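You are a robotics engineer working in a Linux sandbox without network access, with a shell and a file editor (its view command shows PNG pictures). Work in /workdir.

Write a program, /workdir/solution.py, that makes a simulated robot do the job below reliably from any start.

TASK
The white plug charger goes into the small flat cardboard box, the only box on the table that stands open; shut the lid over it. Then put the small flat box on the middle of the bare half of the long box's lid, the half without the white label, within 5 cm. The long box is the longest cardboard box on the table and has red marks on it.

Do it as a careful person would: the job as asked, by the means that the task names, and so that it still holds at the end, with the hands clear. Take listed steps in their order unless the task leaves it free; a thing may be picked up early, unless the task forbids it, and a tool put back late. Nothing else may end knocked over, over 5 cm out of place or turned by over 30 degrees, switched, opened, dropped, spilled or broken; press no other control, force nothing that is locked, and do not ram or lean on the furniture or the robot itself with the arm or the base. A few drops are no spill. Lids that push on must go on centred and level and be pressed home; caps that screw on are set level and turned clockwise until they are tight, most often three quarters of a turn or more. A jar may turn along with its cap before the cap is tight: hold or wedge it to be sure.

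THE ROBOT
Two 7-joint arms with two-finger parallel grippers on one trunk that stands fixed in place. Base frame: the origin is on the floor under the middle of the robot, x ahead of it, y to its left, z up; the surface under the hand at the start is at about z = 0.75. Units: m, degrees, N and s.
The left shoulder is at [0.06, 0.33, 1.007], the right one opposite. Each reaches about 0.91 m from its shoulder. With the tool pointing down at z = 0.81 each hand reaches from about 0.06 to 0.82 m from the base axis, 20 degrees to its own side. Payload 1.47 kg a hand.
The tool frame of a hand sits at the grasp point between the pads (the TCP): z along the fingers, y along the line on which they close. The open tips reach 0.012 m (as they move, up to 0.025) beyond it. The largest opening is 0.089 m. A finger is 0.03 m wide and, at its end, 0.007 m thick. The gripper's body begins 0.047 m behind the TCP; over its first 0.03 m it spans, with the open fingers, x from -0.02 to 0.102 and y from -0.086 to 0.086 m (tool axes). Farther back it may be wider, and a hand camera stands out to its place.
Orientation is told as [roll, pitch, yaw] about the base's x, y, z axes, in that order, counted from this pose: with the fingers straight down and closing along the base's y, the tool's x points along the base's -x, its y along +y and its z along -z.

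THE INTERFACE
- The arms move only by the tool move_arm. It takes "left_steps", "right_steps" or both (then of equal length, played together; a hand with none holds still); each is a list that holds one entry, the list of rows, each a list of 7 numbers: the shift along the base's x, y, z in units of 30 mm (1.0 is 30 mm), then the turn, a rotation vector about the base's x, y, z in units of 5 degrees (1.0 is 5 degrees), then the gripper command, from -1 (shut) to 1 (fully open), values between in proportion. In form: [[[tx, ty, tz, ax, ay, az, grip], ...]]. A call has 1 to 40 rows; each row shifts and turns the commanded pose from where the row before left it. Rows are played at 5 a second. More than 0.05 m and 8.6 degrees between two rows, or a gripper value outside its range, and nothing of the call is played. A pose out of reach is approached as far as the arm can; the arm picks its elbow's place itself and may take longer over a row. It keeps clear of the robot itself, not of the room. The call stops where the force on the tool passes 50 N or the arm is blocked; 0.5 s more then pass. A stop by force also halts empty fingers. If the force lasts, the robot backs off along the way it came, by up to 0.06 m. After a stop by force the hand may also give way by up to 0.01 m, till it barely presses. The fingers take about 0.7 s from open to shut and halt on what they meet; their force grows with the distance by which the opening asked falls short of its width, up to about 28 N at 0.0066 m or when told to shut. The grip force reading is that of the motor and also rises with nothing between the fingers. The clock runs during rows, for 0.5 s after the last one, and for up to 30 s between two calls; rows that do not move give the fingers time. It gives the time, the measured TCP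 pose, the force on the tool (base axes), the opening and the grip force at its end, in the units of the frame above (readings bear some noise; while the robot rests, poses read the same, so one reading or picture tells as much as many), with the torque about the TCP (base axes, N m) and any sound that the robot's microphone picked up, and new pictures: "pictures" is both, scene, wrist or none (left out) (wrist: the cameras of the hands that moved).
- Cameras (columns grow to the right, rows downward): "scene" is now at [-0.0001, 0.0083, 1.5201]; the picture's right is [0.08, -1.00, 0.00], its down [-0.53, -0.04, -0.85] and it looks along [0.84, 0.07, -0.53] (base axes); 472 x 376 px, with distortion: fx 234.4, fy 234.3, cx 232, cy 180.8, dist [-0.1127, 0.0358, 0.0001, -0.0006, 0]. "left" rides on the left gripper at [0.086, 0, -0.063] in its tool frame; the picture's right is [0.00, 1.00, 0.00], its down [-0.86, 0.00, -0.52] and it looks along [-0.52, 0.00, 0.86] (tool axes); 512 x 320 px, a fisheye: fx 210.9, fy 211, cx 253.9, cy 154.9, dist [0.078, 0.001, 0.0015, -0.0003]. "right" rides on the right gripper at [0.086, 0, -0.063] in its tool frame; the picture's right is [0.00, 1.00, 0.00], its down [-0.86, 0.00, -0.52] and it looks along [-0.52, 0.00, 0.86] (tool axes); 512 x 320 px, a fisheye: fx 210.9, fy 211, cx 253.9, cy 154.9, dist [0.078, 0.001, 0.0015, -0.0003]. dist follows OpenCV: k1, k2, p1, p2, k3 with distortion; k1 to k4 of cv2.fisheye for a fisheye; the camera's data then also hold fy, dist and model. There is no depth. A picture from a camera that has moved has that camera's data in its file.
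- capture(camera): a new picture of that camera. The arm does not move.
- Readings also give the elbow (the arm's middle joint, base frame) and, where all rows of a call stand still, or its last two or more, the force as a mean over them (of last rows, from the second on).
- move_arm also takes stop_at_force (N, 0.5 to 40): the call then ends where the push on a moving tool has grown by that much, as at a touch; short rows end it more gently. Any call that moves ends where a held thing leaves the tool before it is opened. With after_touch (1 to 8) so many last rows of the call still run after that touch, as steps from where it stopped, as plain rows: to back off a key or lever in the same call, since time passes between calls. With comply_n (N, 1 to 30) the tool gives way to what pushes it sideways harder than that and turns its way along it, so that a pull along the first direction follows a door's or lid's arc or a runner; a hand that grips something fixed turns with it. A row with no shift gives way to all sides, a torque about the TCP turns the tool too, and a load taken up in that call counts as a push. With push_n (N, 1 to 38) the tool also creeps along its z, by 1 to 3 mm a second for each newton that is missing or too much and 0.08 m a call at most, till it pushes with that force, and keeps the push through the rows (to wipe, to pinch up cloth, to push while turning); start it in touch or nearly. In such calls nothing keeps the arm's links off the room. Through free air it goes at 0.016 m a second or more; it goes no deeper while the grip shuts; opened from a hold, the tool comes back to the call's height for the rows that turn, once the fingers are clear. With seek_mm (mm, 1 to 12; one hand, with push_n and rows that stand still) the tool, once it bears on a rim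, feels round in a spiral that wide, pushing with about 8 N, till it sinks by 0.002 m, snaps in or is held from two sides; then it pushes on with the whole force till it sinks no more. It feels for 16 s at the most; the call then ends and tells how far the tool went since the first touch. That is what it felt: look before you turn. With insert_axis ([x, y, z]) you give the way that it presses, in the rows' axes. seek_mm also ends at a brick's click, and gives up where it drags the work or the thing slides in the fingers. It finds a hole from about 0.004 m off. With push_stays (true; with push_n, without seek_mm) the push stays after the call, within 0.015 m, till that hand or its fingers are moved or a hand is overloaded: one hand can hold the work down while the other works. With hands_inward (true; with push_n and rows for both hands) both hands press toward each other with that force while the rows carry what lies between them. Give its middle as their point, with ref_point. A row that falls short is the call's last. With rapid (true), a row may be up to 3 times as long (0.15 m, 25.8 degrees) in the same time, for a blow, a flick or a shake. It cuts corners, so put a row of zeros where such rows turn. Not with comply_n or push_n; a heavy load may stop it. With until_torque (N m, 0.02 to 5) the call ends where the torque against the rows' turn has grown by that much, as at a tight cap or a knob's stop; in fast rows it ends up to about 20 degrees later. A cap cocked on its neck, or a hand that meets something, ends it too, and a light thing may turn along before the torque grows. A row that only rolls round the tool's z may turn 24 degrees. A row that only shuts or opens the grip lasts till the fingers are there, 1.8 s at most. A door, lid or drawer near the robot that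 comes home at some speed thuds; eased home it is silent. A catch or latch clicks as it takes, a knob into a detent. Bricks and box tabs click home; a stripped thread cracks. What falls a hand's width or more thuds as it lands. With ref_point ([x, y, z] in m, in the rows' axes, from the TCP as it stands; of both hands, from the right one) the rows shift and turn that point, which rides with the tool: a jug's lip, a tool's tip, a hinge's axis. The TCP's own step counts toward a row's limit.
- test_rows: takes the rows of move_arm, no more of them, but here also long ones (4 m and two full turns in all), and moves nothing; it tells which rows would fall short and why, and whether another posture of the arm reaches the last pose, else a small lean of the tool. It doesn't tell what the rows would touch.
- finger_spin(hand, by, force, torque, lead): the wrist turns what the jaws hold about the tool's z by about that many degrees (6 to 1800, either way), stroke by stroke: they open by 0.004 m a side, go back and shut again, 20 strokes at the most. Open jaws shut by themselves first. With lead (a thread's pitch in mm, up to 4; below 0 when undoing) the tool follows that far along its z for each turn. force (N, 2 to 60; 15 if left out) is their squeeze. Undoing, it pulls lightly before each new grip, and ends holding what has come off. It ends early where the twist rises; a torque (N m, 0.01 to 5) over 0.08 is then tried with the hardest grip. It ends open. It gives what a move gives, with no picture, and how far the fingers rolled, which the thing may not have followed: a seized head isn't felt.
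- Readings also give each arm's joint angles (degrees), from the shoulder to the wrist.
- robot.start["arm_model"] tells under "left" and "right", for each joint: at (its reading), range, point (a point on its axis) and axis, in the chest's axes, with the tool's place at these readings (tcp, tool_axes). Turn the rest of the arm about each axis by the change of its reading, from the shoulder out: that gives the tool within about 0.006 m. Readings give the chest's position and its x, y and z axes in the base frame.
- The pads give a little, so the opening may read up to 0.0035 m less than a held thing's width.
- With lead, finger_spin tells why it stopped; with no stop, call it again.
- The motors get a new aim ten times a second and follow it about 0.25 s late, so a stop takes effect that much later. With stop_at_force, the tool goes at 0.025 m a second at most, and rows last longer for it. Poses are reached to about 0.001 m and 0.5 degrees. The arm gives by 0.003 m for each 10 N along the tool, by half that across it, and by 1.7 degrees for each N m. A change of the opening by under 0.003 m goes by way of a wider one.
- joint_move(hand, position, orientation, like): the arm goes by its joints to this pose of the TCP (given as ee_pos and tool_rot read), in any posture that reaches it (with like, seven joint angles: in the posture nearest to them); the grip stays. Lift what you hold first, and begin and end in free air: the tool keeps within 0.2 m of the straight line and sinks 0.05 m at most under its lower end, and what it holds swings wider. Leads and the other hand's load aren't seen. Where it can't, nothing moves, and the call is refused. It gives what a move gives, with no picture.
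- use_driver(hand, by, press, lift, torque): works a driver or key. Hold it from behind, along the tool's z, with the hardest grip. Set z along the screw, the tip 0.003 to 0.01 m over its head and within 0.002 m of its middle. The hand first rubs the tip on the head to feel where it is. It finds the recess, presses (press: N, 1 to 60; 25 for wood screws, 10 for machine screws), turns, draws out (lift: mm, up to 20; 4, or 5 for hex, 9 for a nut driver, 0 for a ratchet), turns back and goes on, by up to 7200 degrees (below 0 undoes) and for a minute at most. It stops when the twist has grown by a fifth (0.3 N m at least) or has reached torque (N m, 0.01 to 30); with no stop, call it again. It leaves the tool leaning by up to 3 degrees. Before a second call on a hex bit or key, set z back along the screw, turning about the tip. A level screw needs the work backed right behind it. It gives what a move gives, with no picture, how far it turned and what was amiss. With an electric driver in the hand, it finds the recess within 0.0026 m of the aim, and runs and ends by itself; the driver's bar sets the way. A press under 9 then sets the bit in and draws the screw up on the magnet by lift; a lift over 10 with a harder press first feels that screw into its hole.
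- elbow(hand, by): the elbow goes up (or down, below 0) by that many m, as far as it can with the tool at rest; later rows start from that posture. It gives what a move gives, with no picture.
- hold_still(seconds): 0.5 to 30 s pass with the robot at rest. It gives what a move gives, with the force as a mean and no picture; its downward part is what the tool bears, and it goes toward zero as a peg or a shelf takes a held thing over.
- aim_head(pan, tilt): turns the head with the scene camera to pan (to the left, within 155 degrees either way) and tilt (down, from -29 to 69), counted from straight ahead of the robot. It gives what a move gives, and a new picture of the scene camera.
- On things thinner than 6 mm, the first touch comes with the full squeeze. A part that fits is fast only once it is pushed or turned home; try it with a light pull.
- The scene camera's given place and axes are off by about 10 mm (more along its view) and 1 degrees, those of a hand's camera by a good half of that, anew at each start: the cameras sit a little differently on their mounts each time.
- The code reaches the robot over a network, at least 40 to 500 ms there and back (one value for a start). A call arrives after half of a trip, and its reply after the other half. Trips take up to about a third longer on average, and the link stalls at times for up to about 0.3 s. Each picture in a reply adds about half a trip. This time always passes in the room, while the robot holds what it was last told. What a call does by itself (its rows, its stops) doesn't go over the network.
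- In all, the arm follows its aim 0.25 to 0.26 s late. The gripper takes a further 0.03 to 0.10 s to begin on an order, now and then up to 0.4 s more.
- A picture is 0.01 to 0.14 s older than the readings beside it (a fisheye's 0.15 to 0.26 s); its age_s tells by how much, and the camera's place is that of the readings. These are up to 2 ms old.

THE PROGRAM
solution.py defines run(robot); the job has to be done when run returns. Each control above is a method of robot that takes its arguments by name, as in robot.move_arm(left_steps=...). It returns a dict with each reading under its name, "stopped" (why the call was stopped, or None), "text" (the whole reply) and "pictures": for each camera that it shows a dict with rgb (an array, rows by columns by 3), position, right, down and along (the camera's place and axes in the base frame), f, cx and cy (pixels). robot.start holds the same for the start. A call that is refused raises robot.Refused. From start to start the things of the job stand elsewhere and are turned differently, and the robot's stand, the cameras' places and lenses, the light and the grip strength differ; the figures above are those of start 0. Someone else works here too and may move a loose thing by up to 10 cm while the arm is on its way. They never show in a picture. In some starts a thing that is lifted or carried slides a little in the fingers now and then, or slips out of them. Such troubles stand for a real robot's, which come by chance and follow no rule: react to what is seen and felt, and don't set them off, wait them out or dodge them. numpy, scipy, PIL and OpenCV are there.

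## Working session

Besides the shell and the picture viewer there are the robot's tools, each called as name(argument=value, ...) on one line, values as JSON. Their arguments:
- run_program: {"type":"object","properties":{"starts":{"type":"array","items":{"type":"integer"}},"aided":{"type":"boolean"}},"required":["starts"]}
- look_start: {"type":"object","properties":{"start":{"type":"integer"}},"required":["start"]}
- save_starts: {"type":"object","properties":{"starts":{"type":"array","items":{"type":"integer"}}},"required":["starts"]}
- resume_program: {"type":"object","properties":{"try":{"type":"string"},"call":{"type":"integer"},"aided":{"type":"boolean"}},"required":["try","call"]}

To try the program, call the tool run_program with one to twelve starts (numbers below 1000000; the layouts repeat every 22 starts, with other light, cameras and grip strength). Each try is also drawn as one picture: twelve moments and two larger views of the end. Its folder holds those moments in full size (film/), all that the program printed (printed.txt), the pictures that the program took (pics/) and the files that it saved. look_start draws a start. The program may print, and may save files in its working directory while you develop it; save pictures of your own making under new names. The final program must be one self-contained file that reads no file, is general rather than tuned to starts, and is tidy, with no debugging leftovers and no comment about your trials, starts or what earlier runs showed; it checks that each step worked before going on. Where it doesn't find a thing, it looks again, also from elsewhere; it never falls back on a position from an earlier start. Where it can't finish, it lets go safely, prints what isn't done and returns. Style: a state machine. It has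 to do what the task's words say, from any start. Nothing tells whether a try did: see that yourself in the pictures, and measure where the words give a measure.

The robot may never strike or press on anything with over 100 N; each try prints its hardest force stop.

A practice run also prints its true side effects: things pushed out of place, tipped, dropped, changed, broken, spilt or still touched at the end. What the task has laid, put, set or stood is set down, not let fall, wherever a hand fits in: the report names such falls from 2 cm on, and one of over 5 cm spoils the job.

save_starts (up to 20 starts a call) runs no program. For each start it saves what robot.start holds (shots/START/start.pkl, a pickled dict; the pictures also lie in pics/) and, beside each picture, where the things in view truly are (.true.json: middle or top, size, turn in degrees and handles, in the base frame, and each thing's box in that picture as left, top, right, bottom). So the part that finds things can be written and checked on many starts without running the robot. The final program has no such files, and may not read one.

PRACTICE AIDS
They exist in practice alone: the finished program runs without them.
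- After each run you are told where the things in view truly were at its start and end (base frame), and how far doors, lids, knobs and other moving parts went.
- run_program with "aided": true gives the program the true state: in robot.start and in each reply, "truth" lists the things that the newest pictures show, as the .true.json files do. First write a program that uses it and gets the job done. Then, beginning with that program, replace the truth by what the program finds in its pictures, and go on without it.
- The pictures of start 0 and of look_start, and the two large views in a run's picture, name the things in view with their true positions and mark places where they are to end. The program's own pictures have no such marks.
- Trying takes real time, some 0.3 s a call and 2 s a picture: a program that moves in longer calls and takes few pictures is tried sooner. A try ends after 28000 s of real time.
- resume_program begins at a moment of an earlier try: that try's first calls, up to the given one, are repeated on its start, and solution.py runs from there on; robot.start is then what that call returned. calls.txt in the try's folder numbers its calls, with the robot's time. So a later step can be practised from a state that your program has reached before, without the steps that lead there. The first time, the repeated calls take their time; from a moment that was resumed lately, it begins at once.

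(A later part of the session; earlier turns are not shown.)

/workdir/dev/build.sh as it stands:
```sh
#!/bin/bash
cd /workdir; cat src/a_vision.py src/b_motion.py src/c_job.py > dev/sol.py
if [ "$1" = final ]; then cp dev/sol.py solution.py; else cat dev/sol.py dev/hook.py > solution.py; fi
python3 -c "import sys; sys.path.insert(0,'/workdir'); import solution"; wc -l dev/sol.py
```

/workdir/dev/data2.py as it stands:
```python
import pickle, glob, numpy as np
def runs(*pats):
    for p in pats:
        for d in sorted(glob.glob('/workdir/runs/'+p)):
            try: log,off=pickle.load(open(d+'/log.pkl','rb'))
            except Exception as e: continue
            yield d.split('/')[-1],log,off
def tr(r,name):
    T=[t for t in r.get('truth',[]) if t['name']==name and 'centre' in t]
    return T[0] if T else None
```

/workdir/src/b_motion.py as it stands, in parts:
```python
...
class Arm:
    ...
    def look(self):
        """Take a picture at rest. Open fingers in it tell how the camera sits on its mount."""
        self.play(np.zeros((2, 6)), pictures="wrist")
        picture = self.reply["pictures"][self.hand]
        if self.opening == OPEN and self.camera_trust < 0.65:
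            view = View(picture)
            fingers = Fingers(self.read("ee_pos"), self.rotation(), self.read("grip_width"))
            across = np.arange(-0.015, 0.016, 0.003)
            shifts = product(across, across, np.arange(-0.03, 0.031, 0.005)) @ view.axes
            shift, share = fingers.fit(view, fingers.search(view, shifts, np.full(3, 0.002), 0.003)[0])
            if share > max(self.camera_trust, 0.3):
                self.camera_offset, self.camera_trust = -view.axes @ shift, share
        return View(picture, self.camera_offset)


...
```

```bash
cd /workdir && cat src/c_job.py; cat dev/hook.py; ls runs | tail -5
```

```text
# ---------------------------------------------------------------- the job

LOW = 0.008  # loads are carried just off the table wherever the way is free
BOWS = (0, -0.09, 0.09, -0.18, 0.18)  # how far a way may bend aside
LOW_WAYS = product((LOW,), BOWS)
ALL_WAYS = [*LOW_WAYS, *product((0.07, 0.1), BOWS), (0.155, 0)]
BOX_SPOTS = ((0.56, 0.0), (0.5, -0.08), (0.48, 0.06), (0.62, 0.06))
CHARGER_SPOTS = ((0.55, -0.3), (0.48, -0.4), (0.45, -0.25), (0.62, -0.2))
LOOKOUTS = product((0.5, 0.78), (0.15, -0.15, -0.45))
MOST_SAG = max(CHARGER.sag, BOX.sag)
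ATTEMPTS = 16


class State(Enum):
    SURVEY = auto()
    FIND_BOX = auto()
    FIND_CHARGER = auto()
    TURN_CHARGER = auto()
    PACK = auto()
    FETCH_CHARGER = auto()
    MOVE_BOX = auto()
    SHUT = auto()
    FIND_STAND = auto()
    STACK = auto()
    CHECK = auto()
    DONE = auto()
    GIVE_UP = auto()


class Job:
    """The state machine: each state is the method of its name, and returns the next state."""

    def __init__(self, robot):
        self.robot = robot
        self.arms = [Arm(robot, hand) for hand in REST]
        self.active = None
        self.overview = self.clutter = None
        self.known = {}
        self.trail = []
        self.goal = None
        self.packed = self.closed = self.stacked = False
        self.visits, self.misses = Counter(), Counter()

    def run(self):
        state = State.SURVEY
        while state not in (State.DONE, State.GIVE_UP):
            state = self.step(state)
        self.report()

    def step(self, state):
        self.visits[state] += 1
        if self.visits[state] > ATTEMPTS * (3 if state is State.FIND_BOX else 1):
            return State.GIVE_UP
        try:
            return getattr(self, state.name.lower())()
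        except Setback as setback:
            print(f"{state.name}: {setback}")
            self.let_go()
            return State.SURVEY

    def report(self):
        steps = (("the charger is not in the small box", self.packed), ("the lid is not shut", self.closed),
                 ("the small box is not on the long box", self.stacked))
        undone = [words for words, done in steps if not done]
        print("Not done: " + "; ".join(undone) + "." if undone else "The job is done.")

    # states

    def survey(self):
        """Take both arms out of the way and look over the table with the head camera."""
        for arm in self.arms:
            arm.rest()
        self.active = None
        pan = -5 + 4 * ((self.visits[State.SURVEY] % 3) - 1)
        self.overview = View(self.robot.aim_head(pan=pan, tilt=48)["pictures"]["scene"])
        self.clutter = Clutter()
        self.clutter.carve(self.overview, doubt=6)
        self.known = {}
        return State.FIND_BOX if self.goal is None else State.CHECK

    def find_box(self):
        view = self.find(BOX, form=0 if self.closed else 95)
        lid = self.known[BOX][4]
        if lid > 80:
            self.packed, self.closed = BOX.filled(view, self.known[BOX]), False
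        elif not self.packed:
            raise Setback("the lid hangs too low to put the charger in")
        if not self.packed:
            return State.FIND_CHARGER
        self.closed = self.closed and lid < 15
        return State.FIND_STAND if self.closed else State.SHUT

    def find_charger(self):
        self.find(CHARGER)
        return State.PACK if round(self.known[CHARGER][4]) == CHARGER.FLAT else State.TURN_CHARGER

    def turn_charger(self):
        """Lay a charger flat that stands too tall for the box."""
        source = self.known[CHARGER]
        targets = [np.r_[source[:4], CHARGER.FLAT]] + places(CHARGER_SPOTS, range(0, 360, 45), CHARGER.FLAT)
        laid_flat = self.relocate(CHARGER, carries(CHARGER, source, targets, turning_grasps(source), most_turn=100))
        return State.FIND_CHARGER if laid_flat else State.FETCH_CHARGER

    def pack(self):
        """Lay the charger crosswise into the box, coming in low and then over the front wall."""
        box, charger = self.known[BOX], self.known[CHARGER]
        options = []
        for grasp in charger_grasps():
            target = np.r_[box[:2], box[2] + BOX.floor, box[3] + 90 - grasp.heading, 0]
            options += carries(CHARGER, charger, [target], [grasp], lead=0.09, rise=0.048)
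        plan = self.plan(CHARGER, options)
        rearrangements = self.visits[State.MOVE_BOX] + self.visits[State.FETCH_CHARGER]
        if plan is None or (plan.option.lift > LOW and rearrangements < 2):
            pick_ups = carries(CHARGER, charger, [charger], charger_grasps())
            awkward_box = not self.box_is_handy() and self.plan(CHARGER, pick_ups)
            return State.MOVE_BOX if awkward_box else State.FETCH_CHARGER
        self.pick_up(plan)
        plan.option.target += self.confirm(plan.arm, BOX) * (1, 1, 0, 1, 0)
        self.haul(plan.arm, plan.option.putting()[0])
        self.confirm(plan.arm, BOX)
        self.set_down(plan)
        del self.known[CHARGER]
        return State.FIND_BOX

    def fetch_charger(self):
        """Bring the charger to where it can be grasped for packing."""
        source = self.known[CHARGER]
        targets = places(CHARGER_SPOTS, (20, 60, 200, 240), source[4])
        if self.relocate(CHARGER, carries(CHARGER, source, targets, rough_charger_grasps(source), most_turn=100)):
            return State.FIND_CHARGER
        if np.linalg.norm(source[:2] - self.known[BOX][:2]) < 0.16:
            return State.MOVE_BOX
        raise Setback("no hand can reach the charger")

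    def move_box(self):
        """Bring the box to where both hands can work on it, or at least draw it nearer."""
        yaws, grasps = ((0, 180), shut_box_grasps()) if self.closed else ((0, -30), open_box_grasps())
        source = self.known[BOX]
        targets, unturned = places(BOX_SPOTS, yaws, source[4]), places(BOX_SPOTS, [source[3]], source[4])
        pulls = carries(BOX, source, unturned, grasps + ([] if self.closed else lid_grasps()), ways=LOW_WAYS)
        for options in (carries(BOX, source, targets, grasps), pulls):
            if self.relocate(BOX, options):
                return State.FIND_BOX
        raise Setback("no hand can reach the small box")

    def shut(self):
        """Swing the lid down and press it home."""
        options = [Sweep(self.known[BOX], heading, pitch) for heading in range(0, 360, 30) for pitch in (0, 15, 30)]
        plan = self.plan(BOX, options)
        if plan is None:
            return State.MOVE_BOX
        arm, sweep = plan.arm, plan.option
        self.approach(plan)
        for pose in sweep.swinging():
            arm.move(pose, 0.004, stop_at_force=8)
        home = sweep.against(0)
        height = arm.touch(home, 7)
        self.leave(arm)
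        self.closed = height is not None and height < 0.003
        self.known[BOX][4] = 0
        return State.FIND_BOX

    def find_stand(self):
        self.find(STAND)
        return State.STACK

    def stack(self):
        """Set the shut box on the bare half of the long box's lid."""
        stand = self.known[STAND]
        plan = self.plan(BOX, stackings(self.known[BOX], stand, self.shortfall(stand)))
        if plan is None:
            return State.MOVE_BOX
        self.pick_up(plan)
        self.goal = np.r_[STAND.bare_middle(stand), plan.option.target[3:]]
        self.haul(plan.arm, plan.option.putting()[0])
        if not STAND.in_place(self.look(plan.arm), stand):
            raise Setback("the long box has moved")
        self.set_down(plan)
        return State.CHECK

    def check(self):
        """See that the box lies on the middle of the bare half, and take the hand away."""
        self.stacked = any(BOX.stray(view, self.goal) < 0.045 for view in self.views(self.goal))
        if not self.stacked:
            self.goal = None
            raise Setback("the small box does not lie on the middle of the bare half")
        self.active.rest()
        return State.DONE

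    # looking

    def find(self, thing, form=0):
        """Find a thing's exact state with a hand camera, and return the picture that shows it."""
        last = self.known.pop(thing, None)
        guesses = thing.guesses(self.overview, form) if last is None else [last]
        if self.misses[thing] > 1:
            guesses += places(LOOKOUTS, [0], form)
        for guess in guesses:
            for view in self.views(guess):
                state = thing.locate(view, guess, leniency=0.04 * min(self.misses[thing], 4))
                if state is None:
                    continue
                if thing.well_seen(view, state):
                    self.known[thing], self.misses[thing] = state, 0
                    return view
                guess[:] = state
        self.misses[thing] += 1
        raise Setback(f"the {thing.name} was not found")

    def views(self, spot):
        """Yield pictures of a spot: from where the hand is, if it is near, and then from two sides."""
        if self.active and np.linalg.norm(self.active.pose()[:2] - spot[:2]) < 0.12:
            yield self.look(self.active)
        headings = []
        while len(headings) < 2 and self.hover(spot, headings):
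            yield self.look(self.active)

    def hover(self, spot, headings):
        """Bring a hand camera over a spot from another side than these, and note it; return whether there is one."""
        fresh = [heading for heading in range(-120, 121, 20) if all(abs(heading - used) > 50 for used in headings)]
        stances = ((31, 0.06, 0), (42, 0.08, 1), (48, 0.14, 3))
        glances = [Glance(spot, heading, *stance) for heading in fresh for stance in stances]
        plan = choose(self.arms, glances, self.active)
        if plan:
            headings.append(plan.option.pose[3])
            self.engage(plan)
        return plan is not None

    def look_round(self, state):
        """Look into the corners that a thing hides."""
        for spot in Thing.place(product((-0.08, 0.08), (-0.08, 0.08), (0,)), state):
            if self.hover(spot, []):
                self.look(self.active)

    def look(self, arm):
        view = arm.look()
        self.clutter.carve(view, doubt=2)
        return view

    def confirm(self, arm, thing):
        """Look at a known thing again, and return the small correction to its state."""
        before = self.known[thing]
        state = thing.locate(self.look(arm), before, leniency=0.25)
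        if state is None:
            raise Setback(f"the {thing.name} is no longer in sight")
        change = state - before
        change[3] = wrap(change[3])
        if np.linalg.norm(change[:2]) > 0.015 or abs(change[3]) > 8 or abs(change[4]) > 15:
            raise Setback(f"the {thing.name} has moved")
        self.known[thing] = before + change
        return change

    def box_is_handy(self):
        box = self.known[BOX]
        return np.linalg.norm(BOX_SPOTS - box[:2], axis=1).min() < 0.02 and abs(wrap(box[3] + 15)) < 25

    # handling

    def plan(self, thing, options):
        """The best way to handle a thing, or None; where only clutter is in the way, look round the thing first."""
        others = [other.place(other.cloud(state), state) for other, state in self.known.items() if other is not thing]
        plan = choose(self.arms, options, self.active, *others, self.clutter.cloud(self.known))
        if plan is None and choose(self.arms, options, self.active, *others):
            self.look_round(self.known[thing])
            plan = choose(self.arms, options, self.active, *others, self.clutter.cloud(self.known))
        return plan

    def shortfall(self, stand):
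        """By how much the arms fail to reach the middle of the bare half with ease."""
        handy = places(BOX_SPOTS, [0], 0)[0]
        for shortfall in np.linspace(0, 0.05, 5):
            if choose(self.arms, stackings(handy, stand, shortfall - 0.005, ways=[(LOW, 0)]), None):
                return shortfall
        raise Setback("no hand can reach the long box")

    def engage(self, plan):
        """Rest the other arm and bring this one to the plan's first pose."""
        if self.active not in (None, plan.arm):
            self.active.rest()
        self.active = plan.arm
        plan.arm.travel(plan.option.poses()[0], plan.joints)
        plan.arm.open(OPEN)

    def approach(self, plan):
        """Near the plan's thing, looking at it afresh from each pose on the way."""
        arm, way = plan.arm, plan.option
        self.engage(plan)
        for index in range(len(way.approach())):
            if index:
                arm.move(way.approach()[index])
            way.source = way.source + self.confirm(arm, way.thing)
            arm.open(way.opening)

    def pick_up(self, plan):
        """Grasp the plan's thing and carry it up to its new place."""
        arm, way = plan.arm, plan.option
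        self.approach(plan)
        above, take = way.taking()
        arm.move(above)
        arm.move(take, 0.005, stop_at_force=5)
        arm.grasp(way.grasp.widths)
        self.trail = [take]
        for pose in way.carrying():
            self.haul(arm, pose)

    def haul(self, arm, pose):
        """Move with a load, and note the way back."""
        arm.move(pose, 0.018)
        self.trail.append(pose)

    def set_down(self, plan):
        """Lower the load until it is felt to rest, and let go of it."""
        arm, way = plan.arm, plan.option
        height = arm.touch(way.putting()[-1], 5)
        if height is None or height > MOST_SAG:
            raise Setback(f"the {way.thing.name} did not come to rest at the height expected")
        arm.open(way.opening)
        self.known[way.thing] = way.target
        self.leave(arm)

    def relocate(self, thing, options):
        """Move a thing in one of these ways, if any of them is feasible and makes a difference."""
        plan = self.plan(thing, [way for way in options if way.extent > 0.12])
        if plan:
            self.pick_up(plan)
            self.set_down(plan)
        return plan is not None

    @staticmethod
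    def leave(arm):
        for pose in way_out(arm.pose()):
            arm.move(pose)

    def let_go(self):
        """After a setback: put back what is still held, free the fingers and rise clear of the table."""
        arm = self.active
        if arm is None:
            return
        with suppress(Setback):
            if arm.held:
                for pose in self.trail[:0:-1]:
                    arm.move(pose, 0.018)
                arm.touch(self.trail[0], 5)
        with suppress(Setback):
            arm.open(max(arm.opening, min(OPEN, arm.read("grip_width") + 0.012)))
            if arm.pose()[2] < CRUISE - 0.01:
                self.leave(arm)


def places(spots, yaws, form):
    """States on the table."""
    return [np.array([*spot, TABLE, yaw, form]) for spot in spots for yaw in yaws]


def carries(thing, source, targets, grasps, lead=0.0, rise=None, most_turn=270, ways=ALL_WAYS):
    """All ways to bring a thing to one of the targets, turning it either way round."""
    options = []
    for target, grasp, (lift, bow), round_trip in itertools.product(targets, grasps, ways, (-360, 0, 360)):
        turn = wrap(target[3] - source[3]) + round_trip
        if abs(turn) <= most_turn:
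            goal = np.r_[target[:3], source[3] + turn, target[4]]
            options.append(Carry(thing, source, goal, grasp, lift, bow, lead, rise or lift))
    return options


def stackings(box, stand, shortfall, ways=ALL_WAYS):
    """Ways to stack the box; a shortfall in reach is met by aiming a little short, and then by an offset grasp."""
    short = min(shortfall, 0.025)
    targets = [np.r_[STAND.bare_middle(stand) - (short, 0, 0), stand[3] + yaw, 0] for yaw in range(0, 360, 90)]
    return carries(BOX, box, targets, shut_box_grasps(shortfall - short), lead=0.16, rise=0.042, ways=ways)


def run(robot):
    Job(robot).run()


# ---- dev hook
import pickle as _pk, time as _tm
class _Proxy:
    def __init__(s, robot): s.r = robot; s.start = robot.start; s.Refused = robot.Refused; s.n = 0; s.log = []; s.last = robot.start
    def __getattr__(s, name):
        def f(**kw):
            out = getattr(s.r, name)(**kw); s.n += 1; s.last = out; s.log.append((s.n, name, kw, out))
            extra = [l for l in out['text'].split('\n') if 'heard' in l or 'lean' in l]
            if out['stopped'] or extra: print('   call', s.n, name, (out['stopped'] or '').replace('the force on the tool changed by as much as was asked','FORCE').replace("; the commanded pose now lies on the row's line, as far along as the tool got",''), extra or '')
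            return out
        return f
import builtins as _b

def print(*a):
    _b.print(*a, file=open("trace.txt", "a"), flush=True)
    if not str(a[0]).startswith(' ') and '->' not in a: _b.print(*[str(x)[:130] for x in a])
def run(robot):
    p = _Proxy(robot); job = Job(p); np.set_printoptions(precision=4, suppress=True, linewidth=200)
    def wrapm(obj, name, show):
        g = getattr(obj, name)
        def f(*a, **k):
            t = _tm.process_time(); o = g(*a, **k); show(a, o, _tm.process_time() - t); return o
        setattr(obj, name, f)
    for st in State:
        if hasattr(job, st.name.lower()):
            wrapm(job, st.name.lower(), lambda a, o, t, st=st: print(st.name, '->', o.name, 'call', p.n, 't %.0f' % p.last['time'], 'cpu %.1f' % t))
    names = {CHARGER: 'plug charger', BOX: 'small flat box', STAND: 'long box'}
    for th in names:
        def show(a, o, t, th=th):
            T = [x for x in p.last.get('truth', []) if x['name'] == names[th] and 'centre' in x]
            e = '' if not T or o is None else 'err %.1f %.1f %.1f' % (*(1000 * (o[:2] - T[0]['centre'][:2])), wrap(o[3] - T[0]['yaw'] - 90 * (th is STAND)))
            print('   see', p.n, th.name, o if o is None else o[[0,1,3,4]].round(3), e, 'sh %.2f' % th.fit(a[0], a[1] if o is None else o)[1])
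        wrapm(th, 'locate', show)
    wrapm(BOX, 'stray', lambda a, o, t: print('   stray', o))
    def showplan(a, o, t):
        a = a[1:]
        w = o and o.option
        print('   plan', len(a[0]), '%.1fs' % t, o and (o.arm.hand, (w.grasp[1:4], w.lift, w.target.round(2).tolist()) if isinstance(w, Carry) else (w.heading, w.pitch), np.degrees(o.joints).round().tolist()))
    wrapm(job, 'plan', showplan)
    for arm in job.arms:
        wrapm(arm, 'touch', lambda a, o, t, arm=arm: print('   touch', p.n, o, arm.read('ft_force')))
        wrapm(arm, 'grasp', lambda a, o, t, arm=arm: print('   grasp', p.n, arm.read('grip_width'), arm.read('finger_force')))
    try: job.run()
    finally: _pk.dump((p.log, {a.hand: a.camera_offset for a in job.arms}), open('log.pkl', 'wb'))
_run = run
def run(robot):
    if 'arm_model' not in robot.start:
        robot.start['arm_model'] = _pk.load(open('/workdir/shots/0/start.pkl', 'rb'))['arm_model']
    _run(robot)
031_start117
031_start118
031_start119
031_start120
031_start121
```

```bash
cd /workdir && sed -i 's/if share > max(self.camera_trust, 0.3):/if share > max(self.camera_trust, 0.35):/' src/b_motion.py && grep -n "camera_trust" src/b_motion.py && dev/build.sh
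```

```text
156:        self.camera_offset, self.camera_trust = np.zeros(3), 0.0
264:        if self.opening == OPEN and self.camera_trust < 0.65:
270:            if share > max(self.camera_trust, 0.35):
271:                self.camera_offset, self.camera_trust = -view.axes @ shift, share
1281 dev/sol.py
```

run_program(starts=[122,123,124,125,126,127,128,129,130,131], aided=false)

```text
start 122: the program ran to its end; ended at 258 s after 111 calls; force stops 0; side effects: none; picture: runs/032_start122/film.png
truly, at the start (base frame, m): plug charger middle [0.641, -0.105, 0.762], turned 67.0 degrees; small flat box lid middle [0.547, -0.261, 0.828], turned to 95.0 degrees (shut 0.0, open 170.0); small flat box middle [0.59, -0.26, 0.767], turned 92.0 degrees; bare front half of the long box lid top [0.881, 0.163, 0.831], turned -95.0 degrees; free end of the packing tape roll middle [0.625, -0.441, 0.774], turned to 0.0 degrees (shut -10.0, open 178.0); packing tape roll middle [0.644, -0.5, 0.774], turned -90.0 degrees
truly, at the end (base frame, m): small flat box top [0.887, 0.161, 0.834], turned -4.0 degrees; small flat box lid middle [0.887, 0.158, 0.865], turned to 0.1 degrees (shut 0.0, open 170.0); small flat box middle [0.887, 0.161, 0.848], turned -4.0 degrees; bare front half of the long box lid top [0.881, 0.163, 0.831], turned -95.0 degrees; free end of the full spare tape roll middle [0.424, 0.54, 0.984], turned to 0.0 degrees (shut -10.0, open 178.0); full spare tape roll middle [0.41, 0.6, 0.984], turned -90.0 degrees; twelve volt two amp adapter box lid middle [0.2, 0.614, 1.008], turned to -0.0 degrees (shut 0.0, open 170.0); twelve volt two amp adapter box middle [0.2, 0.61, 0.984], turned -87.0 degrees; free end of the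 packing tape roll middle [0.625, -0.441, 0.774], turned to 0.0 degrees (shut -10.0, open 178.0); packing tape roll middle [0.644, -0.5, 0.774], turned -90.0 degrees
truly, parts that move: small flat box lid turns from 0 (shut) to 170 (open) degrees: 95 at the start, -0 to 95.6 on the way, 0.1 at the end; free end of the packing tape roll turns from -10 (shut) to 178 (open) degrees: 0 at the start, 0 to 0 on the way, 0 at the end; free end of the full spare tape roll turns from -10 (shut) to 178 (open) degrees: 0 at the start, 0 to 0 on the way, 0 at the end; twelve volt two amp adapter box lid turns from 0 (shut) to 170 (open) degrees: -0 at the start, -0 to -0 on the way, -0 at the end; gashed adapter box lid turns from 0 (shut) to 170 (open) degrees: -0 at the start, -0 to -0 on the way, -0 at the end; flat adapter box lid turns from 0 (shut) to 170 (open) degrees: -0 at the start, -0 to -0 on the way, -0 at the end; long box lid turns from 0 (shut) to 170 (open) degrees: -0 at the start, -0 to -0 on the way, -0 at the end; small carton left end flap turns from 0 (shut) to 170 (open) degrees: 0 at the start, 0 to 0 on the way, 0 at the end
PACK: the charger has moved
The job is done.

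start 123: the program ran to its end; ended at 213 s after 97 calls; force stops 0; side effects: none; picture: runs/032_start123/film.png
truly, at the start (base frame, m): plug charger middle [0.751, -0.203, 0.762], turned 170.0 degrees; small flat box top [0.596, -0.096, 0.753], turned -96.0 degrees; small flat box lid middle [0.638, -0.101, 0.828], turned to 95.0 degrees (shut 0.0, open 170.0); small flat box middle [0.596, -0.096, 0.767], turned -96.0 degrees; bare front half of the long box lid top [0.881, 0.163, 0.831], turned -95.0 degrees; free end of the full spare tape roll middle [0.424, 0.539, 0.984], turned to 0.0 degrees (shut -10.0, open 178.0); full spare tape roll middle [0.41, 0.6, 0.984], turned -90.0 degrees
truly, at the end (base frame, m): small flat box top [0.886, 0.163, 0.834], turned -4.0 degrees; small flat box lid middle [0.885, 0.16, 0.865], turned to 0.0 degrees (shut 0.0, open 170.0); small flat box middle [0.886, 0.163, 0.848], turned -4.0 degrees; bare front half of the long box lid top [0.882, 0.163, 0.831], turned -95.0 degrees; free end of the full spare tape roll middle [0.424, 0.539, 0.984], turned to 0.0 degrees (shut -10.0, open 178.0); full spare tape roll middle [0.41, 0.6, 0.984], turned -90.0 degrees; twelve volt two amp adapter box lid middle [0.2, 0.614, 1.008], turned to -0.0 degrees (shut 0.0, open 170.0); twelve volt two amp adapter box middle [0.2, 0.61, 0.984], turned -87.0 degrees
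truly, parts that move: small flat box lid turns from 0 (shut) to 170 (open) degrees: 95 at the start, -0 to 95 on the way, 0 at the end; free end of the full spare tape roll turns from -10 (shut) to 178 (open) degrees: 0 at the start, 0 to 0 on the way, 0 at the end; twelve volt two amp adapter box lid turns from 0 (shut) to 170 (open) degrees: -0 at the start, -0 to -0 on the way, -0 at the end; gashed adapter box lid turns from 0 (shut) to 170 (open) degrees: -0 at the start, -0 to -0 on the way, -0 at the end; flat adapter box lid turns from 0 (shut) to 170 (open) degrees: -0 at the start, -0 to -0 on the way, -0 at the end; free end of the packing tape roll turns from -10 (shut) to 178 (open) degrees: 0 at the start, 0 to 0 on the way, 0 at the end; long box lid turns from 0 (shut) to 170 (open) degrees: -0 at the start, -0 to -0 on the way, -0 at the end; small carton left end flap turns from 0 (shut) to 170 (open) degrees: 0 at the start, 0 to 0 on the way, 0 at the end
The job is done.

start 124: the program ran to its end; ended at 158 s after 71 calls; force stops 0; side effects: none; picture: runs/032_start124/film.png
truly, at the start (base frame, m): plug charger middle [0.558, -0.025, 0.762], turned -92.0 degrees; small flat box top [0.571, 0.19, 0.753], turned -5.0 degrees; small flat box lid middle [0.575, 0.232, 0.828], turned to 95.0 degrees (shut 0.0, open 170.0); small flat box middle [0.571, 0.19, 0.767], turned -5.0 degrees; bare front half of the long box lid top [0.881, 0.163, 0.831], turned -95.0 degrees; free end of the full spare tape roll middle [0.424, 0.539, 0.984], turned to 0.0 degrees (shut -10.0, open 178.0); full spare tape roll middle [0.41, 0.6, 0.984], turned -90.0 degrees; twelve volt two amp adapter box middle [0.2, 0.61, 0.984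], turned -87.0 degrees
truly, at the end (base frame, m): small flat box top [0.886, 0.16, 0.834], turned -5.0 degrees; small flat box lid middle [0.885, 0.157, 0.865], turned to -0.0 degrees (shut 0.0, open 170.0); small flat box middle [0.886, 0.16, 0.848], turned -5.0 degrees; bare front half of the long box lid top [0.881, 0.163, 0.831], turned -95.0 degrees; free end of the full spare tape roll middle [0.424, 0.539, 0.984], turned to 0.0 degrees (shut -10.0, open 178.0); full spare tape roll middle [0.41, 0.6, 0.984], turned -90.0 degrees; twelve volt two amp adapter box lid middle [0.2, 0.614, 1.008], turned to -0.0 degrees (shut 0.0, open 170.0); twelve volt two amp adapter box middle [0.2, 0.61, 0.984], turned -87.0 degrees
truly, parts that move: small flat box lid turns from 0 (shut) to 170 (open) degrees: 95 at the start, -0 to 95 on the way, -0 at the end; free end of the full spare tape roll turns from -10 (shut) to 178 (open) degrees: 0 at the start, 0 to 0 on the way, 0 at the end; twelve volt two amp adapter box lid turns from 0 (shut) to 170 (open) degrees: -0 at the start, -0 to -0 on the way, -0 at the end; long box lid turns from 0 (shut) to 170 (open) degrees: -0 at the start, -0 to -0 on the way, -0 at the end; free end of the packing tape roll turns from -10 (shut) to 178 (open) degrees: 0 at the start, 0 to 0 on the way, 0 at the end; gashed adapter box lid turns from 0 (shut) to 170 (open) degrees: -0 at the start, -0 to -0 on the way, -0 at the end; flat adapter box lid turns from 0 (shut) to 170 (open) degrees: -0 at the start, -0 to -0 on the way, -0 at the end; small carton back long flap turns from 0 (shut) to 170 (open) degrees: 0 at the start, 0 to 0 on the way, 0 at the end
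The job is done.

start 125: the program ran to its end; ended at 165 s after 72 calls; force stops 0; side effects: none; picture: runs/032_start125/film.png
truly, at the start (base frame, m): plug charger middle [0.681, -0.378, 0.762], turned 77.0 degrees; small flat box top [0.737, -0.148, 0.753], turned 1.0 degrees; small flat box lid middle [0.736, -0.106, 0.828], turned to 95.0 degrees (shut 0.0, open 170.0); small flat box middle [0.737, -0.148, 0.767], turned 1.0 degrees; bare front half of the long box lid top [0.931, 0.163, 0.831], turned -95.0 degrees; free end of the full spare tape roll middle [0.474, 0.539, 0.984], turned to 0.0 degrees (shut -10.0, open 178.0)
truly, at the end (base frame, m): small flat box top [0.912, 0.162, 0.834], turned -3.0 degrees; small flat box lid middle [0.912, 0.158, 0.865], turned to 0.0 degrees (shut 0.0, open 170.0); small flat box middle [0.912, 0.162, 0.848], turned -3.0 degrees; bare front half of the long box lid top [0.932, 0.163, 0.831], turned -95.0 degrees; free end of the full spare tape roll middle [0.474, 0.539, 0.984], turned to 0.0 degrees (shut -10.0, open 178.0); full spare tape roll middle [0.46, 0.6, 0.984], turned -90.0 degrees; twelve volt two amp adapter box lid middle [0.25, 0.614, 1.008], turned to -0.0 degrees (shut 0.0, open 170.0); twelve volt two amp adapter box middle [0.25, 0.61, 0.984], turned -87.0 degrees
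truly, parts that move: small flat box lid turns from 0 (shut) to 170 (open) degrees: 95 at the start, -0 to 95 on the way, 0 at the end; free end of the full spare tape roll turns from -10 (shut) to 178 (open) degrees: 0 at the start, 0 to 0 on the way, 0 at the end; twelve volt two amp adapter box lid turns from 0 (shut) to 170 (open) degrees: -0 at the start, -0 to -0 on the way, -0 at the end; gashed adapter box lid turns from 0 (shut) to 170 (open) degrees: -0 at the start, -0 to -0 on the way, -0 at the end; flat adapter box lid turns from 0 (shut) to 170 (open) degrees: -0 at the start, -0 to -0 on the way, -0 at the end; free end of the packing tape roll turns from -10 (shut) to 178 (open) degrees: 0 at the start, 0 to 0 on the way, 0 at the end; long box lid turns from 0 (shut) to 170 (open) degrees: -0 at the start, -0 to -0 on the way, -0 at the end; small carton back long flap turns from 0 (shut) to 170 (open) degrees: 0 at the start, 0 to 0 on the way, 0 at the end
The job is done.

start 126: the program ran to its end; ended at 191 s after 90 calls; force stops 0; side effects: none; picture: runs/032_start126/film.png
truly, at the start (base frame, m): plug charger middle [0.534, -0.26, 0.762], turned -102.0 degrees; small flat box top [0.64, 0.126, 0.753], turned -94.0 degrees; small flat box lid middle [0.682, 0.123, 0.828], turned to 95.0 degrees (shut 0.0, open 170.0); small flat box middle [0.64, 0.126, 0.767], turned -94.0 degrees; bare front half of the long box lid top [0.881, 0.163, 0.831], turned -95.0 degrees; free end of the full spare tape roll middle [0.424, 0.54, 0.984], turned to 0.0 degrees (shut -10.0, open 178.0); full spare tape roll middle [0.41, 0.6, 0.984], turned -90.0 degrees
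truly, at the end (base frame, m): small flat box top [0.887, 0.162, 0.834], turned -5.0 degrees; small flat box lid middle [0.887, 0.159, 0.865], turned to 0.1 degrees (shut 0.0, open 170.0); small flat box middle [0.887, 0.162, 0.848], turned -5.0 degrees; bare front half of the long box lid top [0.882, 0.163, 0.831], turned -95.0 degrees; free end of the full spare tape roll middle [0.424, 0.54, 0.984], turned to 0.0 degrees (shut -10.0, open 178.0); full spare tape roll middle [0.41, 0.6, 0.984], turned -90.0 degrees; twelve volt two amp adapter box middle [0.2, 0.61, 0.984], turned -87.0 degrees
truly, parts that move: small flat box lid turns from 0 (shut) to 170 (open) degrees: 95 at the start, -0 to 95 on the way, 0.1 at the end; free end of the full spare tape roll turns from -10 (shut) to 178 (open) degrees: 0 at the start, 0 to 0 on the way, 0 at the end; long box lid turns from 0 (shut) to 170 (open) degrees: -0 at the start, -0 to -0 on the way, -0 at the end; flat adapter box lid turns from 0 (shut) to 170 (open) degrees: -0 at the start, -0 to -0 on the way, -0 at the end; gashed adapter box lid turns from 0 (shut) to 170 (open) degrees: -0 at the start, -0 to -0 on the way, -0 at the end; small carton left end flap turns from 0 (shut) to 170 (open) degrees: 0 at the start, 0 to 0 on the way, 0 at the end; free end of the packing tape roll turns from -10 (shut) to 178 (open) degrees: 0 at the start, 0 to 0 on the way, 0 at the end; small carton back long flap turns from 0 (shut) to 170 (open) degrees: 0 at the start, 0 to 0 on the way, 0 at the end
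PACK: the charger has moved
The job is done.

start 127: the program ran to its end; ended at 211 s after 81 calls; force stops 0; side effects: none; picture: runs/032_start127/film.png
truly, at the start (base frame, m): plug charger middle [0.475, -0.374, 0.762], turned 83.0 degrees; small flat box top [0.561, 0.086, 0.753], turned -3.0 degrees; small flat box lid middle [0.563, 0.129, 0.828], turned to 95.0 degrees (shut 0.0, open 170.0); small flat box middle [0.561, 0.086, 0.767], turned -3.0 degrees; bare front half of the long box lid top [0.831, 0.213, 0.831], turned -95.0 degrees
truly, at the end (base frame, m): small flat box top [0.841, 0.212, 0.834], turned -4.0 degrees; small flat box lid middle [0.84, 0.209, 0.865], turned to -0.0 degrees (shut 0.0, open 170.0); small flat box middle [0.841, 0.212, 0.848], turned -4.0 degrees; bare front half of the long box lid top [0.831, 0.213, 0.831], turned -95.0 degrees; free end of the packing tape roll middle [0.554, -0.391, 0.774], turned to 0.0 degrees (shut -10.0, open 178.0); packing tape roll middle [0.573, -0.45, 0.774], turned -90.0 degrees
truly, parts that move: small flat box lid turns from 0 (shut) to 170 (open) degrees: 95 at the start, -0 to 95 on the way, -0 at the end; free end of the packing tape roll turns from -10 (shut) to 178 (open) degrees: 0 at the start, 0 to 0 on the way, 0 at the end; flat adapter box lid turns from 0 (shut) to 170 (open) degrees: -0 at the start, -0 to -0 on the way, -0 at the end; gashed adapter box lid turns from 0 (shut) to 170 (open) degrees: -0 at the start, -0 to -0 on the way, -0 at the end; long box lid turns from 0 (shut) to 170 (open) degrees: -0 at the start, -0 to -0 on the way, -0 at the end; small carton back long flap turns from 0 (shut) to 170 (open) degrees: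 0 at the start, 0 to 0 on the way, 0 at the end; small carton left end flap turns from 0 (shut) to 170 (open) degrees: 0 at the start, 0 to 0 on the way, 0 at the end; small carton front long flap turns from 0 (shut) to 170 (open) degrees: -0 at the start, -0 to -0 on the way, -0 at the end
The job is done.

start 128: the program ran to its end; ended at 232 s after 94 calls; force stops 0; side effects: none; picture: runs/032_start128/film.png
truly, at the start (base frame, m): plug charger middle [0.709, -0.054, 0.762], turned -21.0 degrees; small flat box top [0.606, 0.057, 0.753], turned -90.0 degrees; small flat box lid middle [0.649, 0.057, 0.828], turned to 95.0 degrees (shut 0.0, open 170.0); small flat box middle [0.606, 0.057, 0.767], turned -90.0 degrees; bare front half of the long box lid top [0.831, 0.213, 0.831], turned -95.0 degrees; free end of the full spare tape roll middle [0.374, 0.589, 0.984], turned to 0.0 degrees (shut -10.0, open 178.0); free end of the packing tape roll middle [0.681, -0.294, 0.774], turned to 0.0 degrees (shut -10.0, open 178.0); packing tape roll middle [0.7, -0.353, 0.774], turned -90.0 degrees; full spare tape roll middle [0.36, 0.65, 0.984], turned -90.0 degrees
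truly, at the end (base frame, m): small flat box top [0.837, 0.211, 0.834], turned -5.0 degrees; small flat box lid middle [0.837, 0.208, 0.865], turned to 0.1 degrees (shut 0.0, open 170.0); small flat box middle [0.837, 0.211, 0.848], turned -5.0 degrees; bare front half of the long box lid top [0.831, 0.213, 0.831], turned -95.0 degrees; free end of the full spare tape roll middle [0.374, 0.589, 0.984], turned to 0.0 degrees (shut -10.0, open 178.0); full spare tape roll middle [0.36, 0.65, 0.984], turned -90.0 degrees
truly, parts that move: small flat box lid turns from 0 (shut) to 170 (open) degrees: 95 at the start, -0 to 95 on the way, 0.1 at the end; free end of the full spare tape roll turns from -10 (shut) to 178 (open) degrees: 0 at the start, 0 to 0 on the way, 0 at the end; free end of the packing tape roll turns from -10 (shut) to 178 (open) degrees: 0 at the start, 0 to 0 on the way, 0 at the end; flat adapter box lid turns from 0 (shut) to 170 (open) degrees: -0 at the start, -0 to -0 on the way, -0 at the end; gashed adapter box lid turns from 0 (shut) to 170 (open) degrees: -0 at the start, -0 to -0 on the way, -0 at the end; long box lid turns from 0 (shut) to 170 (open) degrees: -0 at the start, -0 to -0 on the way, -0 at the end; small carton back long flap turns from 0 (shut) to 170 (open) degrees: 0 at the start, 0 to 0 on the way, 0 at the end; small carton left end flap turns from 0 (shut) to 170 (open) degrees: 0 at the start, 0 to 0 on the way, 0 at the end
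The job is done.

start 129: the program ran to its end; ended at 163 s after 73 calls; force stops 0; side effects: none; picture: runs/032_start129/film.png
truly, at the start (base frame, m): plug charger middle [0.474, -0.428, 0.762], turned 135.0 degrees; small flat box top [0.506, 0.059, 0.753], turned 5.0 degrees; small flat box lid middle [0.502, 0.101, 0.828], turned to 95.0 degrees (shut 0.0, open 170.0); small flat box middle [0.506, 0.059, 0.767], turned 5.0 degrees; bare front half of the long box lid top [0.831, 0.163, 0.831], turned -95.0 degrees; free end of the full spare tape roll middle [0.374, 0.539, 0.984], turned to 0.0 degrees (shut -10.0, open 178.0); free end of the packing tape roll middle [0.632, -0.441, 0.774], turned to 0.0 degrees (shut -10.0, open 178.0)
truly, at the end (base frame, m): small flat box top [0.836, 0.159, 0.834], turned -5.0 degrees; small flat box lid middle [0.836, 0.156, 0.865], turned to 0.1 degrees (shut 0.0, open 170.0); small flat box middle [0.836, 0.159, 0.848], turned -5.0 degrees; bare front half of the long box lid top [0.829, 0.162, 0.831], turned -95.0 degrees; free end of the full spare tape roll middle [0.374, 0.539, 0.984], turned to 0.0 degrees (shut -10.0, open 178.0); full spare tape roll middle [0.36, 0.6, 0.984], turned -90.0 degrees; free end of the packing tape roll middle [0.632, -0.441, 0.774], turned to 0.0 degrees (shut -10.0, open 178.0); twelve volt two amp adapter box lid middle [0.15, 0.614, 1.008], turned to -0.0 degrees (shut 0.0, open 170.0); twelve volt two amp adapter box middle [0.15, 0.61, 0.984], turned -87.0 degrees; packing tape roll middle [0.651, -0.5, 0.774], turned -90.0 degrees
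truly, parts that move: small flat box lid turns from 0 (shut) to 170 (open) degrees: 95 at the start, -0 to 95 on the way, 0.1 at the end; free end of the full spare tape roll turns from -10 (shut) to 178 (open) degrees: 0 at the start, 0 to 0 on the way, 0 at the end; free end of the packing tape roll turns from -10 (shut) to 178 (open) degrees: 0 at the start, 0 to 0 on the way, 0 at the end; twelve volt two amp adapter box lid turns from 0 (shut) to 170 (open) degrees: -0 at the start, -0 to -0 on the way, -0 at the end; gashed adapter box lid turns from 0 (shut) to 170 (open) degrees: -0 at the start, -0 to -0 on the way, -0 at the end; flat adapter box lid turns from 0 (shut) to 170 (open) degrees: -0 at the start, -0 to -0 on the way, -0 at the end; long box lid turns from 0 (shut) to 170 (open) degrees: -0 at the start, -0 to -0 on the way, -0 at the end; small carton left end flap turns from 0 (shut) to 170 (open) degrees: 0 at the start, 0 to 0 on the way, 0 at the end
The job is done.

start 130: the program ran to its end; ended at 217 s after 80 calls; force stops 0; side effects: none; picture: runs/032_start130/film.png
truly, at the start (base frame, m): plug charger middle [0.636, -0.187, 0.762], turned -174.0 degrees; small flat box top [0.502, 0.075, 0.753], turned -3.0 degrees; small flat box lid middle [0.504, 0.117, 0.828], turned to 95.0 degrees (shut 0.0, open 170.0); small flat box middle [0.502, 0.075, 0.767], turned -3.0 degrees; bare front half of the long box lid top [0.831, 0.163, 0.831], turned -95.0 degrees; free end of the packing tape roll middle [0.681, -0.272, 0.774], turned to 0.0 degrees (shut -10.0, open 178.0); packing tape roll middle [0.7, -0.331, 0.774], turned -90.0 degrees; free end of the full spare tape roll middle [0.374,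 0.539, 0.984], turned to 0.0 degrees (shut -10.0, open 178.0)
truly, at the end (base frame, m): small flat box top [0.837, 0.162, 0.834], turned -5.0 degrees; small flat box lid middle [0.836, 0.159, 0.865], turned to 0.0 degrees (shut 0.0, open 170.0); small flat box middle [0.837, 0.162, 0.848], turned -5.0 degrees; bare front half of the long box lid top [0.831, 0.163, 0.831], turned -95.0 degrees; free end of the full spare tape roll middle [0.374, 0.539, 0.984], turned to 0.0 degrees (shut -10.0, open 178.0); full spare tape roll middle [0.36, 0.6, 0.984], turned -90.0 degrees
truly, parts that move: small flat box lid turns from 0 (shut) to 170 (open) degrees: 95 at the start, -0 to 95 on the way, 0 at the end; free end of the packing tape roll turns from -10 (shut) to 178 (open) degrees: 0 at the start, 0 to 0 on the way, 0 at the end; free end of the full spare tape roll turns from -10 (shut) to 178 (open) degrees: 0 at the start, 0 to 0 on the way, 0 at the end; twelve volt two amp adapter box lid turns from 0 (shut) to 170 (open) degrees: -0 at the start, -0 to -0 on the way, -0 at the end; flat adapter box lid turns from 0 (shut) to 170 (open) degrees: -0 at the start, -0 to -0 on the way, -0 at the end; gashed adapter box lid turns from 0 (shut) to 170 (open) degrees: -0 at the start, -0 to -0 on the way, -0 at the end; long box lid turns from 0 (shut) to 170 (open) degrees: -0 at the start, -0 to -0 on the way, -0 at the end; small carton left end flap turns from 0 (shut) to 170 (open) degrees: 0 at the start, 0 to 0 on the way, 0 at the end
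The job is done.

start 131: the program ran to its end; ended at 215 s after 95 calls; force stops 0; side effects: none; picture: runs/032_start131/film.png
truly, at the start (base frame, m): plug charger middle [0.647, -0.417, 0.762], turned 37.0 degrees; small flat box top [0.461, -0.192, 0.753], turned -92.0 degrees; small flat box lid middle [0.504, -0.194, 0.828], turned to 95.0 degrees (shut 0.0, open 170.0); small flat box middle [0.461, -0.192, 0.767], turned -92.0 degrees; bare front half of the long box lid top [0.831, 0.213, 0.831], turned -95.0 degrees; free end of the packing tape roll middle [0.681, -0.501, 0.774], turned to 0.0 degrees (shut -10.0, open 178.0); packing tape roll middle [0.7, -0.56, 0.774], turned -90.0 degrees
truly, at the end (base frame, m): small flat box top [0.835, 0.208, 0.834], turned -4.0 degrees; small flat box lid middle [0.835, 0.204, 0.865], turned to 0.1 degrees (shut 0.0, open 170.0); small flat box middle [0.835, 0.208, 0.848], turned -4.0 degrees; bare front half of the long box lid top [0.831, 0.213, 0.831], turned -95.0 degrees
truly, parts that move: small flat box lid turns from 0 (shut) to 170 (open) degrees: 95 at the start, -0 to 95.3 on the way, 0.1 at the end; free end of the packing tape roll turns from -10 (shut) to 178 (open) degrees: 0 at the start, 0 to 0 on the way, 0 at the end; gashed adapter box lid turns from 0 (shut) to 170 (open) degrees: -0 at the start, -0 to -0 on the way, -0 at the end; flat adapter box lid turns from 0 (shut) to 170 (open) degrees: -0 at the start, -0 to -0 on the way, -0 at the end; free end of the full spare tape roll turns from -10 (shut) to 178 (open) degrees: 0 at the start, 0 to 0 on the way, 0 at the end; long box lid turns from 0 (shut) to 170 (open) degrees: -0 at the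 start, -0 to -0 on the way, -0 at the end; small carton back long flap turns from 0 (shut) to 170 (open) degrees: 0 at the start, 0 to 0 on the way, 0 at the end; small carton front long flap turns from 0 (shut) to 170 (open) degrees: -0 at the start, -0 to -0 on the way, -0 at the end
The job is done.
```

```bash
cd /workdir/dev && OMP_NUM_THREADS=1 python3 packed.py '032*'; cat packed.py; OMP_NUM_THREADS=1 python3 carries.py '032*' | tail -40; ls ../runs/032_start122 ../runs/032_start122/pics | head -60
```

```text
"""montage: last hand picture before the lid sweep, and the last hand picture, for each run"""
import sys,glob,json,re,numpy as np
from PIL import Image, ImageDraw
from data2 import *
tiles=[]
for name,log,off in runs(*sys.argv[1:]):
    tr_=open('/workdir/runs/%s/trace.txt'%name).read()
    m=re.findall(r'FIND_BOX -> SHUT call (\d+)',tr_)
    pics=[(n,p['rgb']) for n,_,_,r in log for h,p in r['pictures'].items() if h!='scene']
    a=[p for n,p in pics if m and n==int(m[-1])]
    for p in a[:1]+[pics[-1][1]]:
        im=Image.fromarray(p[:260,106:406]); ImageDraw.Draw(im).text((2,2),name,fill=(255,255,0)); tiles.append(np.array(im))
while len(tiles)%6: tiles.append(tiles[0]*0)
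Image.fromarray(np.vstack([np.hstack(tiles[i:i+6]) for i in range(0,len(tiles),6)])).save('/tmp/packed.png')
032_start122 B17s/43cm C22s/25cm B19s/56cm
032_start123 B12s/11cm C20s/54cm B19s/66cm
032_start124 C17s/32cm B17s/48cm
032_start125 C22s/34cm B18s/64cm
032_start126 C20s/59cm B19s/42cm
032_start127 C25s/62cm B17s/56cm
032_start128 C12s/19cm C22s/52cm B20s/49cm
032_start129 C19s/58cm B19s/53cm
032_start130 C22s/42cm B20s/52cm
032_start131 B12s/22cm C20s/51cm B20s/67cm
../runs/032_start122:
calls.txt
film
film.png
log.pkl
pics
printed.txt
solution.py
trace.txt

../runs/032_start122/pics:
000_left.json
000_left.png
000_right.json
000_right.png
000_scene.json
000_scene.png
004_scene.json
004_scene.png
006_left.json
006_left.png
009_left.json
009_left.png
013_right.json
013_right.png
017_right.json
017_right.png
019_right.json
019_right.png
037_right.json
037_right.png
038_right.json
038_right.png
042_right.json
042_right.png
046_right.json
046_right.png
048_right.json
048_right.png
055_scene.json
055_scene.png
058_right.json
058_right.png
061_right.json
061_right.png
064_right.json
064_right.png
067_right.json
067_right.png
070_right.json
070_right.png
079_right.json
079_right.png
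082_right.json
082_right.png
090_right.json
090_right.png
093_right.json
093_right.png
109_right.json
```

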